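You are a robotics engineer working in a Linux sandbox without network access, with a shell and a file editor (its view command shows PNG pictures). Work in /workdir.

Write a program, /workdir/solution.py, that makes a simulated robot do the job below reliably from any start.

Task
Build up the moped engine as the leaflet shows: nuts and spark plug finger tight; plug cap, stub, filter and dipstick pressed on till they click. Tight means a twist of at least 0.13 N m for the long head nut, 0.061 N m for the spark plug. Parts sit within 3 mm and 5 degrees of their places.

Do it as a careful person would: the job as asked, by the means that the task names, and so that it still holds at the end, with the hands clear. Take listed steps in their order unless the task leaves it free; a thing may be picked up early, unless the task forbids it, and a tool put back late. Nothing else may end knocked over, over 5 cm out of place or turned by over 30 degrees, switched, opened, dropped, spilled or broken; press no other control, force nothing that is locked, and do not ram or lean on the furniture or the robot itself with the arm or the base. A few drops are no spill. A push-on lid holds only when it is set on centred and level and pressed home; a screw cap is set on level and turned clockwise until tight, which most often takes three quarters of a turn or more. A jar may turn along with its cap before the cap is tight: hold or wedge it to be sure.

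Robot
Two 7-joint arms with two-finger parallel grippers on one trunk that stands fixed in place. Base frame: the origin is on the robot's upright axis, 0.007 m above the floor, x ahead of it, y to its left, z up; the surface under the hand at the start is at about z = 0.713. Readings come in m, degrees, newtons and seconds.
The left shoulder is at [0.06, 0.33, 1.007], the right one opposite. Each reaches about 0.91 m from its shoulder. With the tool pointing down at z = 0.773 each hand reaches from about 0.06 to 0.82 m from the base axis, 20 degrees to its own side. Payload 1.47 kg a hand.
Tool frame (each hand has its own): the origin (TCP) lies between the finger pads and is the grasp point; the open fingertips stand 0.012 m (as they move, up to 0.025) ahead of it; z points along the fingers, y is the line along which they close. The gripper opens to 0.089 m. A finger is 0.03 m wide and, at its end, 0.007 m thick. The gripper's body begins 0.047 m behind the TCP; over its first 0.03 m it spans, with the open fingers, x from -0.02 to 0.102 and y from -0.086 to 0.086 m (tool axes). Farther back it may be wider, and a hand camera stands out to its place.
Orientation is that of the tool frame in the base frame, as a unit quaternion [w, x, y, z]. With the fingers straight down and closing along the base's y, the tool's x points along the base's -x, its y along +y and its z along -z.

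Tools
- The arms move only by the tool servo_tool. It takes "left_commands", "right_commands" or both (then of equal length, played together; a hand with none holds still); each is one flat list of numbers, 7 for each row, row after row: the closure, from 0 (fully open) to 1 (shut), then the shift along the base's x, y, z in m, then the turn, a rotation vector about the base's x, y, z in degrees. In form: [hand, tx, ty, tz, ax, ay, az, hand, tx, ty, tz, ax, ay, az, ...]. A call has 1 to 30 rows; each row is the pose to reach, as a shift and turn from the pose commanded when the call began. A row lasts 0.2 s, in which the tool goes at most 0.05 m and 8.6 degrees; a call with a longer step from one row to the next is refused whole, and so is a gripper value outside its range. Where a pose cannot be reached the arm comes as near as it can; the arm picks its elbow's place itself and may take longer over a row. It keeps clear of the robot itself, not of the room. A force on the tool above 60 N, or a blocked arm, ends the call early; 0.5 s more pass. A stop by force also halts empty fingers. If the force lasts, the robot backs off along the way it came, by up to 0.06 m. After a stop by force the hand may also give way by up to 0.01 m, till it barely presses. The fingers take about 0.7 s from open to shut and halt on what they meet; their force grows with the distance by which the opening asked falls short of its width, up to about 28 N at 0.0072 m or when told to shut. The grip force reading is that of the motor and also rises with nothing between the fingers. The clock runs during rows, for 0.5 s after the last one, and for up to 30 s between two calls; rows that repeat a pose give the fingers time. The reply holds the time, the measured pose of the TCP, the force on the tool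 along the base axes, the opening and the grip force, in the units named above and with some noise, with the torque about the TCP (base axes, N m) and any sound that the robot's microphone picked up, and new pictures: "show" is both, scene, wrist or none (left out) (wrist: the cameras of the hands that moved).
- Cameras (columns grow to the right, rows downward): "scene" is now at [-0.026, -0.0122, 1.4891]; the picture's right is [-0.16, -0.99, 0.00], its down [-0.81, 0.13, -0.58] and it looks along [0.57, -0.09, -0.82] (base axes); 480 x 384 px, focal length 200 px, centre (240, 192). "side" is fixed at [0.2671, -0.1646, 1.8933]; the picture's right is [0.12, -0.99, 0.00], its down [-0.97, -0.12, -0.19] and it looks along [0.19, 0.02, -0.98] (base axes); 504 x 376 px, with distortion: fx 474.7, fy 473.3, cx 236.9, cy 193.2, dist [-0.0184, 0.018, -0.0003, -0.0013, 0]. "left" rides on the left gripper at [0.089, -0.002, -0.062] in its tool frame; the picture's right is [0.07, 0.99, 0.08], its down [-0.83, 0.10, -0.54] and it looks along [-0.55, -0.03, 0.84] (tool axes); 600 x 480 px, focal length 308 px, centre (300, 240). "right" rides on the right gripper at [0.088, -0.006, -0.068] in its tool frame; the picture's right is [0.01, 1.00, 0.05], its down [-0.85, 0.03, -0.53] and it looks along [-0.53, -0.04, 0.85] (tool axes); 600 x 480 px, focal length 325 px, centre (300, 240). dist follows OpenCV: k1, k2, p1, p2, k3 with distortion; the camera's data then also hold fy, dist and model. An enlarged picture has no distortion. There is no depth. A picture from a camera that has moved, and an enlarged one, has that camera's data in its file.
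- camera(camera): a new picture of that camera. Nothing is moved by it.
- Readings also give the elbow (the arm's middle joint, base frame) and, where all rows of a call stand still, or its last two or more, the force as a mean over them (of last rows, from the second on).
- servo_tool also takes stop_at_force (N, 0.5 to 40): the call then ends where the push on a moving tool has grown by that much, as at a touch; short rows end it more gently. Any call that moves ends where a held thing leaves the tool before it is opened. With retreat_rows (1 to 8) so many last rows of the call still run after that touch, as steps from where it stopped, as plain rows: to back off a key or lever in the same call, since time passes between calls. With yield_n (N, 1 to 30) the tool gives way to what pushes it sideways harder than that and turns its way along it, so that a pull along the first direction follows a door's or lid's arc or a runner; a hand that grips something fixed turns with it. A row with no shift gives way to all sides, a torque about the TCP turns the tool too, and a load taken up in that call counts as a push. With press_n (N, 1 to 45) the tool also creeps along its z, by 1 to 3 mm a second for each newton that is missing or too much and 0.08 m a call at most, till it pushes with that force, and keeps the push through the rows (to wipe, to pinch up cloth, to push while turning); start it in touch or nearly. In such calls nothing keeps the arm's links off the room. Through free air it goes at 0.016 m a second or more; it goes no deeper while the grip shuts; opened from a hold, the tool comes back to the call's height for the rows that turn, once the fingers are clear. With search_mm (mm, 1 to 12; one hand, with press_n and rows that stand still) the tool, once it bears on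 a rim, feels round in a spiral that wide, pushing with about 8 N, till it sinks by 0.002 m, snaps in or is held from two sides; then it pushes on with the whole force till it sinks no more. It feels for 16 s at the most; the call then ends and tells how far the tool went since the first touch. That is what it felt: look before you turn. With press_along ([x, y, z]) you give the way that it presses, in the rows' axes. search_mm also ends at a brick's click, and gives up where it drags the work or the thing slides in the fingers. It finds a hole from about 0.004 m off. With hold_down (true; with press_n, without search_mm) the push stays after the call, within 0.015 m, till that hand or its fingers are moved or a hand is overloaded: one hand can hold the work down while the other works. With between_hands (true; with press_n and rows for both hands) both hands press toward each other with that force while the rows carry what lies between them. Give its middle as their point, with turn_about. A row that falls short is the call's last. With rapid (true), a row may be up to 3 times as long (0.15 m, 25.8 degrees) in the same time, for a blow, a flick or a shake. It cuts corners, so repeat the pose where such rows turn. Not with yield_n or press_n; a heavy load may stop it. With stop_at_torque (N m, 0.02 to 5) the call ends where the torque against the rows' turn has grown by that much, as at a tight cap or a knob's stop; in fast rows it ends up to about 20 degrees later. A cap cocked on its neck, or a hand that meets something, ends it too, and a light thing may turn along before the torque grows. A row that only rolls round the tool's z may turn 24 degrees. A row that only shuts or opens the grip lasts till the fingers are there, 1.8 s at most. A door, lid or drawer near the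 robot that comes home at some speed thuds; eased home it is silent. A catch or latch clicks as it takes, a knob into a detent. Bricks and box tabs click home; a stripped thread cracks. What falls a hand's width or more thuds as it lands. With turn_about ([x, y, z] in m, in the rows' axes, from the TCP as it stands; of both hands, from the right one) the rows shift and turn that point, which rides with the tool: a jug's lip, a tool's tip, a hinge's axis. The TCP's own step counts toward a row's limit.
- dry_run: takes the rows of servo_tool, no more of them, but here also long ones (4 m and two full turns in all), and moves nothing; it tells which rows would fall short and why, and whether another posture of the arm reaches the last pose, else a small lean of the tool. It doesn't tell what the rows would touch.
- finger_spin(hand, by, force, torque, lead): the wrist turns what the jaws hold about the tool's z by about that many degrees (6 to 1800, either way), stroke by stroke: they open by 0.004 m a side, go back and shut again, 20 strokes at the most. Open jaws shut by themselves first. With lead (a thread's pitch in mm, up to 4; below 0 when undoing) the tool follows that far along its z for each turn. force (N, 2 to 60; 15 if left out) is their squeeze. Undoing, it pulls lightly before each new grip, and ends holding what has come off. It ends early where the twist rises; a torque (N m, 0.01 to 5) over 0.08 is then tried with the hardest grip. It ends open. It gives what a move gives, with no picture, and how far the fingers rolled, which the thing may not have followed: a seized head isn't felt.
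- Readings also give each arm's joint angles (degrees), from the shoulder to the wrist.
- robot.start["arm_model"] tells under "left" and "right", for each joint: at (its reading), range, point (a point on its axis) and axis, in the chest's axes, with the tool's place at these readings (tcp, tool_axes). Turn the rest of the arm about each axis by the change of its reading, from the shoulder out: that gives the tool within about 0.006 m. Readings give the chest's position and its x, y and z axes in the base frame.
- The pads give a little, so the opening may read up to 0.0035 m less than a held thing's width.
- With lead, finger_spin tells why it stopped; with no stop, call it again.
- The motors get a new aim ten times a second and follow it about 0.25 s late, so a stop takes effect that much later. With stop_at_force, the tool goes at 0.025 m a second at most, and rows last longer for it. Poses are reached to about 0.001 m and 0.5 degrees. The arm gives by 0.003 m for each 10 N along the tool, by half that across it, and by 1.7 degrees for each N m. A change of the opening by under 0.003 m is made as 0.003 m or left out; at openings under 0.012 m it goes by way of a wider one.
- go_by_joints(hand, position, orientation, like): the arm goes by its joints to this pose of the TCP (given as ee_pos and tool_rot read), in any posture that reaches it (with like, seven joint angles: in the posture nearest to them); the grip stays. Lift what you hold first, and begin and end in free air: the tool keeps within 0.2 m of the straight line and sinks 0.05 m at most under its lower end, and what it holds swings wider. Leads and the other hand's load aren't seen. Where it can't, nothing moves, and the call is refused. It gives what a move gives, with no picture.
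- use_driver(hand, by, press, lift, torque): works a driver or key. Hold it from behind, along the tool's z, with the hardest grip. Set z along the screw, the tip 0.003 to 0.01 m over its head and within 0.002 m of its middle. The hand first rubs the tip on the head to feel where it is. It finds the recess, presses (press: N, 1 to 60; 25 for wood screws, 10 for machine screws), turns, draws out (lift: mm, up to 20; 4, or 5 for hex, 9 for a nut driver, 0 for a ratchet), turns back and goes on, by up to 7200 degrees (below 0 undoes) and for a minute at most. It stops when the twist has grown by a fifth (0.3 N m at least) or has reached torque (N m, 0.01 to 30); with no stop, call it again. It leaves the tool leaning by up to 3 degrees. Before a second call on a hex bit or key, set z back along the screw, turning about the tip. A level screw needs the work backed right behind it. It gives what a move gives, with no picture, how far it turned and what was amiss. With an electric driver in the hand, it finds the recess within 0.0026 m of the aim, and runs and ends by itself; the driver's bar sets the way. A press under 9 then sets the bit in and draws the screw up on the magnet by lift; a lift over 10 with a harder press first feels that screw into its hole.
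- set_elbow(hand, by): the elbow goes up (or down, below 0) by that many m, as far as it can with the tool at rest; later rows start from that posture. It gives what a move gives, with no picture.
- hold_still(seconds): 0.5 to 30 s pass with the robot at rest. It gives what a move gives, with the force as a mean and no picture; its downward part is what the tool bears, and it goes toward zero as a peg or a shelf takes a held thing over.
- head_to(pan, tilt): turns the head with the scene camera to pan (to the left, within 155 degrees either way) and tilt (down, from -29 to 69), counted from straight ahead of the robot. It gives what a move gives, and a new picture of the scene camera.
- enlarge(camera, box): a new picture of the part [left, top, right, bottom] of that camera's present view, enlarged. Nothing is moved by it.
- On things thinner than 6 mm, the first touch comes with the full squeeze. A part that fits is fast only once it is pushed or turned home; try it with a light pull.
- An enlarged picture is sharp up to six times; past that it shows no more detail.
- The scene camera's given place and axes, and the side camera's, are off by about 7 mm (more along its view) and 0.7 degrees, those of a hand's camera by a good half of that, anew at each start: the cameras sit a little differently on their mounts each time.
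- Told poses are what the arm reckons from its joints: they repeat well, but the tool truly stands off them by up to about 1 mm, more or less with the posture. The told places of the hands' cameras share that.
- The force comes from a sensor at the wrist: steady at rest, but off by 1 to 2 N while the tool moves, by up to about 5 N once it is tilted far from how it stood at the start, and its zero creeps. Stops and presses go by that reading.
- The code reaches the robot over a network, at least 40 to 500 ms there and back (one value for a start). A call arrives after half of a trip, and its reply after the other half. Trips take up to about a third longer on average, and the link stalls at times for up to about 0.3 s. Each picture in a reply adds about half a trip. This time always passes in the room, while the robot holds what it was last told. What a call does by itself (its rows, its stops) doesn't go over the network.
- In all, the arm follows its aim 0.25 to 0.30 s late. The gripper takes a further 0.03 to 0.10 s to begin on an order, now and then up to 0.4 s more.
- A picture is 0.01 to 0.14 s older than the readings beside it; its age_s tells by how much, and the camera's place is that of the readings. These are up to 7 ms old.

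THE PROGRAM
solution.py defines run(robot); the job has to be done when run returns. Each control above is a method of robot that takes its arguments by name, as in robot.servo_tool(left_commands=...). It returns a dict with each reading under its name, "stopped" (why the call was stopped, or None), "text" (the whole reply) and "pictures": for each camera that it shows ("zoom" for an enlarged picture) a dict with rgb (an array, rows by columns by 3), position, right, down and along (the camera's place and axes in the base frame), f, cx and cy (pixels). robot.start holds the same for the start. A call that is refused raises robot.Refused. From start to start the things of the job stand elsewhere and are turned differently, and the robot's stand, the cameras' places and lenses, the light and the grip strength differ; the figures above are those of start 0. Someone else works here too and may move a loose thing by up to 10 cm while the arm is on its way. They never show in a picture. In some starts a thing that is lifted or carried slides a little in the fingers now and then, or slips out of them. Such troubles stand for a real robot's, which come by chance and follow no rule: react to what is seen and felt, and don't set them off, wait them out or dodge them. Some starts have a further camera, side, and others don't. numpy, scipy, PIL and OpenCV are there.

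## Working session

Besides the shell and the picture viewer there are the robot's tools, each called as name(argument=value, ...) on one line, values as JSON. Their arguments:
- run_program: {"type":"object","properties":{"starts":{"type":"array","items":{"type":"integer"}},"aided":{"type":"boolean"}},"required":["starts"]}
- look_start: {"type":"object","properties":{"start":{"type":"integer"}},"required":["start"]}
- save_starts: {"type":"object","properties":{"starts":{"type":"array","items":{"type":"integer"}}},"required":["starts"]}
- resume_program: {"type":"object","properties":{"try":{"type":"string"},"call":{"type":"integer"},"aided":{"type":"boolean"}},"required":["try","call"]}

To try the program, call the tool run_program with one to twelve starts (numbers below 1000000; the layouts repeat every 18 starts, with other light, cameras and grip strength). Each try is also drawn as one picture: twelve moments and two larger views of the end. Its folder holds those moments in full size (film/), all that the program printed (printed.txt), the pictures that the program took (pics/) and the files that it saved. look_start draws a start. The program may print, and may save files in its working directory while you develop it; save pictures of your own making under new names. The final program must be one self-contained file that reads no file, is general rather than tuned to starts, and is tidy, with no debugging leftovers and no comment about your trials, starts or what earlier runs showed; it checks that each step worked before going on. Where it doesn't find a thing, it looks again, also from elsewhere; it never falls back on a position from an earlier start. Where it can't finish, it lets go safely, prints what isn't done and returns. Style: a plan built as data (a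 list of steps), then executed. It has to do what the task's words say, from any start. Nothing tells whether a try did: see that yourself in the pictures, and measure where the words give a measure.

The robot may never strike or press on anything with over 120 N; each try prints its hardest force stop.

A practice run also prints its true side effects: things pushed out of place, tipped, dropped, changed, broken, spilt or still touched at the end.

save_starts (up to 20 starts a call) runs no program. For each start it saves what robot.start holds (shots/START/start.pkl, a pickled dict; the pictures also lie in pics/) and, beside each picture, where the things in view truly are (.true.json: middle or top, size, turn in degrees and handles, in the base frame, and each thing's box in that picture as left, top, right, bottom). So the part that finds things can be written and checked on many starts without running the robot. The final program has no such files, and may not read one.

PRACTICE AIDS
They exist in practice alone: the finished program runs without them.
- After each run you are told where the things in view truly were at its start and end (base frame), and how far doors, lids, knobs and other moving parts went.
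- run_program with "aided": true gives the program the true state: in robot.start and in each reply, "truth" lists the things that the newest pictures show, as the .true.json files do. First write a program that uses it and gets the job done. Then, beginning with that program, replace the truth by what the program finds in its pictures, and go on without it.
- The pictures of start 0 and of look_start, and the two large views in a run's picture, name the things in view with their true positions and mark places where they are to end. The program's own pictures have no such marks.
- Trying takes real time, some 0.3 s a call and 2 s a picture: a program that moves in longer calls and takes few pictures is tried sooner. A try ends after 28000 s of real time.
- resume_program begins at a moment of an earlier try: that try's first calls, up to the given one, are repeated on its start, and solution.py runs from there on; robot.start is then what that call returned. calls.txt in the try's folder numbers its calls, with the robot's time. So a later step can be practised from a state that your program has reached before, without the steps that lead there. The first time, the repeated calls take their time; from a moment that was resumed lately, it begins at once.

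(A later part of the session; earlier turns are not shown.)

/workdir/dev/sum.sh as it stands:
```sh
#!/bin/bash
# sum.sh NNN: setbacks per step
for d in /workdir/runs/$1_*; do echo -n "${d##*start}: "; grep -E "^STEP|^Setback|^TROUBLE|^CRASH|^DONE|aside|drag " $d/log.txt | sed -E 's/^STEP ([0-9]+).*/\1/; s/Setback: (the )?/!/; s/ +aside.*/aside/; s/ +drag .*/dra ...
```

run_program(starts=[20,22,29,31,33,124], aided=true)

```text
start 20: the program ran to its end; ended at 1552 s after 685 calls; force stops 0; side effects: eng barrel is still touched; picture: runs/056_start20/film.png
truly, at the start (base frame, m): base gasket middle [0.346, 0.353, 0.741], turned 95.0 degrees; finned cylinder barrel middle [0.322, 0.095, 0.758], turned 178.0 degrees; copper head gasket middle [0.321, 0.256, 0.741], turned 69.0 degrees; cylinder head middle [0.532, 0.339, 0.741], turned 13.0 degrees; thick washer middle [0.304, -0.113, 0.743], turned 89.0 degrees; thick washer middle [0.297, -0.159, 0.743], turned 83.0 degrees; thick washer middle [0.291, -0.204, 0.743], turned 65.0 degrees; thick washer middle [0.284, -0.251, 0.743], turned 107.0 degrees; long head nut middle [0.297, 0.005, 0.731], turned 103.0 degrees; long head nut middle [0.586, -0.325, 0.731], turned -122.0 degrees; long head nut middle [0.509, -0.122, 0.731], turned 58.0 degrees; long head nut middle [0.302, -0.347, 0.731], turned 58.0 degrees; spark plug middle [0.238, -0.108, 0.733], turned -16.0 degrees; spark plug cap middle [0.591, -0.071, 0.735], turned -176.0 degrees; intake stub middle [0.612, -0.26, 0.739], turned -129.0 degrees; air filter middle [0.637, 0.09, 0.748], turned -55.0 degrees
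truly, at the end (base frame, m): base gasket middle [0.484, 0.117, 0.827], turned -96.0 degrees; finned cylinder barrel middle [0.212, 0.059, 0.746], turned 0.0 degrees; copper head gasket middle [0.321, 0.256, 0.741], turned 69.0 degrees; cylinder head middle [0.532, 0.339, 0.741], turned 13.0 degrees; thick washer middle [0.304, -0.113, 0.743], turned 89.0 degrees; thick washer middle [0.297, -0.159, 0.743], turned 83.0 degrees; thick washer middle [0.291, -0.204, 0.743], turned 65.0 degrees; thick washer middle [0.284, -0.251, 0.743], turned 107.0 degrees; long head nut middle [0.297, 0.005, 0.731], turned 104.0 degrees; long head nut middle [0.586, -0.325, 0.731], turned -122.0 degrees; long head nut middle [0.509, -0.122, 0.731], turned 58.0 degrees; long head nut middle [0.302, -0.347, 0.731], turned 58.0 degrees; spark plug middle [0.243, -0.125, 0.733], turned -72.0 degrees; spark plug cap middle [0.591, -0.071, 0.735], turned -176.0 degrees; intake stub middle [0.612, -0.26, 0.739], turned -129.0 degrees; air filter middle [0.637, 0.09, 0.748], turned -55.0 degrees

start 22: the program ran to its end; ended at 1595 s after 671 calls; force stops 0; side effects: none; picture: runs/056_start22/film.png
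truly, at the start (base frame, m): base gasket middle [0.452, -0.048, 0.735], turned 82.0 degrees; finned cylinder barrel middle [0.459, 0.064, 0.75], turned -119.0 degrees; copper head gasket middle [0.451, -0.157, 0.735], turned -81.0 degrees; cylinder head middle [0.648, 0.425, 0.734], turned -110.0 degrees; thick washer middle [0.445, 0.316, 0.736], turned 94.0 degrees; thick washer middle [0.436, 0.274, 0.736], turned 98.0 degrees; thick washer middle [0.427, 0.233, 0.736], turned -94.0 degrees; thick washer middle [0.42, 0.189, 0.736], turned 63.0 degrees; long head nut middle [0.728, -0.098, 0.725], turned -142.0 degrees; long head nut middle [0.525, -0.163, 0.725], turned -88.0 degrees; long head nut middle [0.667, -0.348, 0.725], turned 21.0 degrees; long head nut middle [0.745, -0.185, 0.725], turned -55.0 degrees; spark plug middle [0.461, -0.326, 0.727], turned 134.0 degrees; spark plug cap middle [0.586, -0.323, 0.729], turned -174.0 degrees; intake stub middle [0.666, -0.138, 0.733], turned 69.0 degrees; air filter middle [0.705, 0.111, 0.741], turned -93.0 degrees
truly, at the end (base frame, m): base gasket middle [0.594, 0.103, 0.814], turned 96.0 degrees; finned cylinder barrel middle [0.512, -0.011, 0.766], turned -174.0 degrees; copper head gasket middle [0.451, -0.157, 0.735], turned -81.0 degrees; cylinder head middle [0.648, 0.425, 0.734], turned -110.0 degrees; long head nut middle [0.728, -0.098, 0.725], turned -142.0 degrees; long head nut middle [0.525, -0.163, 0.725], turned -88.0 degrees; long head nut middle [0.667, -0.348, 0.725], turned 21.0 degrees; long head nut middle [0.745, -0.185, 0.725], turned -55.0 degrees; spark plug middle [0.461, -0.326, 0.727], turned 134.0 degrees; spark plug cap middle [0.586, -0.323, 0.729], turned -174.0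 degrees; intake stub middle [0.666, -0.138, 0.733], turned 69.0 degrees; air filter middle [0.705, 0.111, 0.741], turned -93.0 degrees; oil dipstick middle [0.524, -0.277, 0.729], turned -156.0 degrees; gasket rest middle [0.449, -0.106, 0.727], turned -91.0 degrees; drilled wooden block middle [0.611, -0.224, 0.727], turned -76.0 degrees; dipstick block middle [0.729, -0.271, 0.736], turned -33.0 degrees

start 29: the program ran to its end; ended at 1001 s after 422 calls; force stops 0; side effects: the hand isn't clear of eng barrel; picture: runs/056_start29/film.png
truly, at the start (base frame, m): base gasket middle [0.315, 0.262, 0.736], turned -76.0 degrees; finned cylinder barrel middle [0.44, 0.23, 0.75], turned 5.0 degrees; copper head gasket middle [0.34, 0.163, 0.736], turned -76.0 degrees; cylinder head middle [0.63, 0.399, 0.734], turned 56.0 degrees; thick washer middle [0.35, -0.221, 0.736], turned -93.0 degrees; thick washer middle [0.347, -0.265, 0.736], turned -93.0 degrees; thick washer middle [0.345, -0.309, 0.736], turned -93.0 degrees; thick washer middle [0.343, -0.352, 0.736], turned -93.0 degrees; long head nut middle [0.548, -0.328, 0.725], turned 106.0 degrees; long head nut middle [0.467, -0.341, 0.725], turned -52.0 degrees; long head nut middle [0.393, 0.039, 0.725], turned 100.0 degrees; long head nut middle [0.403, -0.03, 0.725], turned -63.0 degrees; spark plug middle [0.421, -0.211, 0.727], turned -120.0 degrees; spark plug cap middle [0.406, -0.105, 0.728], turned -125.0 degrees; intake stub middle [0.575, -0.415, 0.732], turned 88.0 degrees; air filter middle [0.649, -0.037, 0.741], turned -31.0 degrees
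truly, at the end (base frame, m): base gasket middle [0.503, 0.067, 0.815], turned -84.0 degrees; finned cylinder barrel middle [0.435, 0.34, 0.75], turned -143.0 degrees; copper head gasket middle [0.34, 0.163, 0.736], turned -76.0 degrees; cylinder head middle [0.63, 0.399, 0.734], turned 56.0 degrees; thick washer middle [0.35, -0.221, 0.736], turned -93.0 degrees; thick washer middle [0.347, -0.265, 0.736], turned -93.0 degrees; thick washer middle [0.345, -0.309, 0.736], turned -93.0 degrees; long head nut middle [0.548, -0.328, 0.725], turned 106.0 degrees; long head nut middle [0.467, -0.341, 0.725], turned -52.0 degrees; long head nut middle [0.393, 0.039, 0.725], turned 100.0 degrees; long head nut middle [0.403, -0.03, 0.725], turned -63.0 degrees; spark plug middle [0.421, -0.211, 0.727], turned -120.0 degrees; spark plug cap middle [0.406, -0.105, 0.728], turned -125.0 degrees; intake stub middle [0.575, -0.415, 0.732], turned 88.0 degrees; air filter middle [0.649, -0.038, 0.741], turned -31.0 degrees; oil dipstick middle [0.609, -0.16, 0.729], turned 171.0 degrees

start 31: the program ran to its end; ended at 1491 s after 630 calls; force stops 0; side effects: eng plug on the floor; picture: runs/056_start31/film.png
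truly, at the start (base frame, m): base gasket middle [0.372, 0.223, 0.734], turned 50.0 degrees; finned cylinder barrel middle [0.678, 0.013, 0.75], turned -70.0 degrees; copper head gasket middle [0.362, 0.117, 0.734], turned 79.0 degrees; cylinder head middle [0.563, 0.298, 0.733], turned -51.0 degrees; thick washer middle [0.429, -0.157, 0.735], turned -114.0 degrees; thick washer middle [0.43, -0.201, 0.735], turned 87.0 degrees; thick washer middle [0.434, -0.245, 0.735], turned 113.0 degrees; thick washer middle [0.435, -0.291, 0.735], turned 89.0 degrees; long head nut middle [0.533, 0.157, 0.724], turned 10.0 degrees; long head nut middle [0.372, 0.003, 0.724], turned -59.0 degrees; long head nut middle [0.58, -0.123, 0.724], turned -127.0 degrees; long head nut middle [0.495, -0.163, 0.724], turned 138.0 degrees; spark plug middle [0.704, -0.099, 0.726], turned -67.0 degrees; spark plug cap middle [0.428, -0.027, 0.728], turned 131.0 degrees; intake stub middle [0.615, -0.413, 0.732], turned -46.0 degrees; air filter middle [0.526, -0.45, 0.74], turned -2.0 degrees
truly, at the end (base frame, m): base gasket middle [0.552, 0.059, 0.815], turned 96.0 degrees; finned cylinder barrel middle [0.911, -0.175, 0.764], turned 60.0 degrees; copper head gasket middle [0.362, 0.117, 0.734], turned 79.0 degrees; cylinder head middle [0.563, 0.298, 0.733], turned -51.0 degrees; thick washer middle [0.429, -0.157, 0.735], turned -114.0 degrees; thick washer middle [0.43, -0.201, 0.735], turned 87.0 degrees; thick washer middle [0.434, -0.245, 0.735], turned 113.0 degrees; thick washer middle [0.435, -0.291, 0.735], turned 89.0 degrees; long head nut middle [0.533, 0.157, 0.724], turned 10.0 degrees; long head nut middle [0.372, 0.003, 0.724], turned -59.0 degrees; long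 head nut middle [0.58, -0.123, 0.724], turned -127.0 degrees; long head nut middle [0.495, -0.163, 0.724], turned 138.0 degrees; spark plug middle [0.995, -0.894, 0.006], turned 168.0 degrees; spark plug cap middle [0.428, -0.027, 0.728], turned 131.0 degrees; intake stub middle [0.615, -0.413, 0.732], turned -46.0 degrees; air filter middle [0.526, -0.45, 0.74], turned -2.0 degrees

start 33: the program ran to its end; ended at 1092 s after 461 calls; force stops 0; side effects: none; picture: runs/056_start33/film.png
truly, at the start (base frame, m): base gasket middle [0.356, 0.233, 0.729], turned 102.0 degrees; finned cylinder barrel middle [0.486, 0.143, 0.747], turned 137.0 degrees; copper head gasket middle [0.368, 0.143, 0.729], turned -89.0 degrees; cylinder head middle [0.61, 0.269, 0.729], turned 134.0 degrees; thick washer middle [0.373, -0.265, 0.731], turned 85.0 degrees; thick washer middle [0.359, -0.31, 0.731], turned 54.0 degrees; thick washer middle [0.348, -0.356, 0.731], turned 85.0 degrees; thick washer middle [0.334, -0.4, 0.731], turned -93.0 degrees; long head nut middle [0.634, -0.353, 0.72], turned 88.0 degrees; long head nut middle [0.348, -0.077, 0.72], turned 10.0 degrees; long head nut middle [0.343, -0.143, 0.72], turned 92.0 degrees; long head nut middle [0.282, -0.354, 0.72], turned 36.0 degrees; spark plug middle [0.263, -0.447, 0.721], turned 49.0 degrees; spark plug cap middle [0.586, -0.248, 0.723], turned -98.0 degrees; intake stub middle [0.562, -0.522, 0.728], turned 51.0 degrees; air filter middle [0.659, -0.105, 0.736], turned -117.0 degrees
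truly, at the end (base frame, m): base gasket middle [0.5, -0.033, 0.815], turned 86.0 degrees; finned cylinder barrel middle [0.499, -0.033, 0.85], turned -94.0 degrees; copper head gasket middle [0.498, -0.033, 0.884], turned -94.0 degrees; cylinder head middle [0.792, 0.467, 0.729], turned -28.0 degrees; thick washer middle [0.373, -0.265, 0.731], turned 85.0 degrees; thick washer middle [0.359, -0.31, 0.731], turned 54.0 degrees; thick washer middle [0.348, -0.356, 0.731], turned 85.0 degrees; thick washer middle [0.334, -0.4, 0.731], turned -93.0 degrees; long head nut middle [0.634, -0.353, 0.72], turned 88.0 degrees; long head nut middle [0.348, -0.077, 0.72], turned 10.0 degrees; long head nut middle [0.343, -0.143, 0.72], turned 92.0 degrees; long head nut middle [0.282, -0.354, 0.72], turned 36.0 degrees; spark plug middle [0.263, -0.447, 0.721], turned 49.0 degrees; spark plug cap middle [0.586, -0.248, 0.723], turned -98.0 degrees; intake stub middle [0.562, -0.522, 0.728], turned 51.0 degrees; air filter middle [0.659, -0.105, 0.736], turned -117.0 degrees

start 124: the program ran to its end; ended at 1092 s after 490 calls; force stops 0; side effects: none; picture: runs/056_start124/film.png
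truly, at the start (base frame, m): base gasket middle [0.395, -0.255, 0.744], turned -107.0 degrees; finned cylinder barrel middle [0.362, 0.022, 0.759], turned 54.0 degrees; copper head gasket middle [0.379, -0.369, 0.744], turned 72.0 degrees; cylinder head middle [0.602, 0.297, 0.743], turned -138.0 degrees; thick washer middle [0.436, 0.299, 0.745], turned -54.0 degrees; thick washer middle [0.455, 0.261, 0.745], turned 106.0 degrees; thick washer middle [0.474, 0.22, 0.745], turned 97.0 degrees; thick washer middle [0.491, 0.182, 0.745], turned 98.0 degrees; long head nut middle [0.409, -0.091, 0.735], turned 17.0 degrees; long head nut middle [0.407, -0.163, 0.735], turned -9.0 degrees; long head nut middle [0.337, -0.17, 0.735], turned 46.0 degrees; long head nut middle [0.581, -0.256, 0.735], turned -159.0 degrees; spark plug middle [0.631, -0.287, 0.736], turned -166.0 degrees; spark plug cap middle [0.654, -0.113, 0.738], turned 109.0 degrees; intake stub middle [0.459, -0.533, 0.742], turned 83.0 degrees; air filter middle [0.623, -0.002, 0.75], turned -136.0 degrees
truly, at the end (base frame, m): base gasket middle [0.521, -0.002, 0.822], turned -85.0 degrees; finned cylinder barrel middle [0.521, 0.232, 0.759], turned -51.0 degrees; copper head gasket middle [0.379, -0.369, 0.744], turned 72.0 degrees; cylinder head middle [0.604, 0.298, 0.743], turned -140.0 degrees; thick washer middle [0.466, 0.373, 0.745], turned -52.0 degrees; thick washer middle [0.493, 0.34, 0.745], turned 123.0 degrees; thick washer middle [0.519, 0.306, 0.745], turned 104.0 degrees; thick washer middle [0.545, 0.272, 0.745], turned 119.0 degrees; long head nut middle [0.409, -0.091, 0.735], turned 17.0 degrees; long head nut middle [0.407, -0.163, 0.735], turned -9.0 degrees;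 long head nut middle [0.337, -0.17, 0.735], turned 46.0 degrees; long head nut middle [0.581, -0.256, 0.735], turned -159.0 degrees; spark plug middle [0.631, -0.287, 0.736], turned -166.0 degrees; spark plug cap middle [0.654, -0.113, 0.738], turned 109.0 degrees; intake stub middle [0.459, -0.533, 0.742], turned 83.0 degrees; air filter middle [0.623, -0.002, 0.75], turned -136.0 degrees
```

```bash
cd /workdir; bash dev/sum.sh 055 | sed 's/!dropped\./D/g'
```

```text
/workdir/runs/055_*: grep: /workdir/runs/055_*/log.txt: No such file or directory
```

```bash
cd /workdir && bash dev/sum.sh 056; cat dev/m_drop2.py; cat dev/br.sh dev/st.sh dev/sum.sh
```

```text
124: 1 !dropped. !no cylinder barrel is to be seen. aside !fingers did not get the cylinder barrel. aside !fingers did not get the cylinder barrel. aside !dropped. aside !cylinder barrel has been moved. !no cylinder barrel is to be seen. TROUBLE gave up [([0.521, 0.232, 0.759], 180)] 
20: 1 !dropped. aside !dropped. 5x!no cylinder barrel is to be seen. TROUBLE gave up [([0.212, 0.059, 0.746], 92)] 
22: 1 2x!dropped. 5x!no cylinder barrel is to be seen. TROUBLE gave up [([0.512, -0.011, 0.766], 90)] 
29: 1 !dropped. 2xaside !dropped. !left arm has no free way. drag 2xaside !cylinder barrel slipped out. aside !fingers did not get the cylinder barrel. aside !fingers did not get the cylinder barrel. aside !fingers did not get the cylinder barrel. TROUBLE gave up [([0.435, 0.34, 0.75], 180)] 
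31: 1 !dropped. aside !dropped. 2xaside !cylinder barrel has been moved. 4x!no cylinder barrel is to be seen. TROUBLE gave up [([0.911, -0.175, 0.764], 90)] 
33: 0 2x!base gasket sticks. 1 !dropped. aside !dropped. aside 3 2xdrag 2x!left arm has no free way. drag 5x!left arm has no free way. TROUBLE gave up [([0.792, 0.467, 0.729], 0)] 
NAMES={'cylinder barrel':'finned cylinder barrel','washer':'thick washer','head nut':'long head nut','plug cap':'spark plug cap','dipstick':'oil dipstick'}
def run(robot):
    job = begin(robot); rng = np.random.default_rng(int(robot.start['left_ee_pos'][0] * 1e4)); pick, swing = Job.pick, Arm.swing; S = dict(left=0, way=None)
    def picking(self, arm, part, grasp, hold):
        S['way'] = None; pick(self, arm, part, grasp, hold)
        if S['left']: S['way'] = rng.uniform(0.01, 0.22)
    def dropping(arm, goal, splits=4):
        if arm.held and S['way'] is not None:
            J = np.linspace(arm.joints, goal, 200); P = arm.chain.forward(J)[0]; s = np.r_[0, np.cumsum(norm(np.diff(P[:, :3, 3], axis=0), axis=1))]
            way, S['way'] = S['way'], None
            if s[-1] > way:
                a, b = np.searchsorted(s, (way - 0.05, way + 0.02)).clip(0, 199); S['left'] -= 1
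                if a > 10: swing(arm, J[a])
                n = int(max(np.ceil((s[b] - s[a]) / 0.035), np.ceil(norm(turn_between(P[a], P[b])) / 12), 2))
                rows = [[arm.closure if k < n - 1 else closure(arm.gap + OPENING), *(T - P[a])[:3, 3], *turn_between(P[a], T)] for k, T in enumerate(P[np.linspace(a, b, n + 1)[1:].astype(int)])]
                arm.closure = rows[-1][0]; part = arm.held
                arm.call('servo_tool', **{arm.name + '_commands': np.ravel(rows).tolist()}, rapid=True)
                arm.held = None; print('  DROPPED', round(way / MM), (part.middle - job.bench.height * Z).round(3)); part.pose = raised(part.pose, job.bench.height - part.bottom)
                raise Slipped('dropped')
            swing(arm, goal, splits); S['way'] = way - s[-1]
        else: swing(arm, goal, splits)
    Job.pick, Arm.swing = picking, dropping
    for k, step in enumerate(PLAN):
        if k in (6, 7, 10, 11): job.bench.mounted.append(Thing(job.bench.shape(WASHER), job.bench.engine.pose @ shift(0.03 * Z), WASHER)); job.bench.parts.append(job.bench.mounted[-1]); continue
        if type(step.fasten) is Screw and k != 12: step = step._replace(fasten=None, seat=(*step.seat[:2], step.seat[2] + 6), loose=2)
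        print(f"STEP {k} {step.kind.name} call {DEV['n']} t {DEV['t']} real {time.time() - DEV['t0']:.0f}", flush=True)
        job.setbacks, job.searched, S['left'] = 0, [], 2 if k in (1, 3, 8, 9, 14) else 0 if k < 3 else 1
        most = S['left'] + 5
        try:
            while job.setbacks < most:
                try: job.fit(step); break
                except Trouble as ex: job.setback(ex); job.let_go()
            else:
                job.overview(); print('TROUBLE gave up', [(t['centre'], t.get('tilt')) for t in DEV['truth'] if t['name'] == NAMES.get(step.kind.name, step.kind.name)])
                if k in (1, 3): return
                job.bench.mounted.append(Thing(job.bench.shape(WASHER), job.bench.engine.pose @ shift(0.03 * Z), WASHER)); job.bench.parts.append(job.bench.mounted[-1])
        except Exception: print('CRASH', traceback.format_exc()); return
        save_state(job, k + 1)
    print('DONE')
#!/bin/bash
# br.sh RUN : brief story
grep -E "^STEP|Setback|DROPPED|  drag |plan .*\(|aside|TROUBLE|CRASH|lies|Error" runs/$1/log.txt | sed -E 's/np.float64//g; s/array//g; s/ call .*//; s/ +/ /g' | tr '\n' ';' | sed 's/STEP/\nSTEP/g; s/Setback: dropped.;//g' | grep -E "Setback|DROP|aside|drag|lies" | cut -c1-${2:-1500}
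#!/bin/bash
# st.sh RUN k [lines]: one step's log
sed -n "/^STEP $2 /,/^STEP/p" /workdir/runs/$1/log.txt | sed 's/np.float64//g; s/array//g' | grep -vE "${4:-POSTURE|REFUSED}" | cut -c1-140 | head -${3:-60} | tr '\n' ';' | tr -s ' '; echo
#!/bin/bash
# sum.sh NNN: setbacks per step
for d in /workdir/runs/$1_*; do echo -n "${d##*start}: "; grep -E "^STEP|^Setback|^TROUBLE|^CRASH|^DONE|aside|drag " $d/log.txt | sed -E 's/^STEP ([0-9]+).*/\1/; s/Setback: (the )?/!/; s/ +aside.*/aside/; s/ +drag .*/drag/' | uniq -c | sed -E 's/^ +1 //; s/^ +([0-9]+) /\1x/' | tr '\n' ' ' | sed -E 's/([0-9]+ )+([0-9]+ )/\2/g'; echo; done
```

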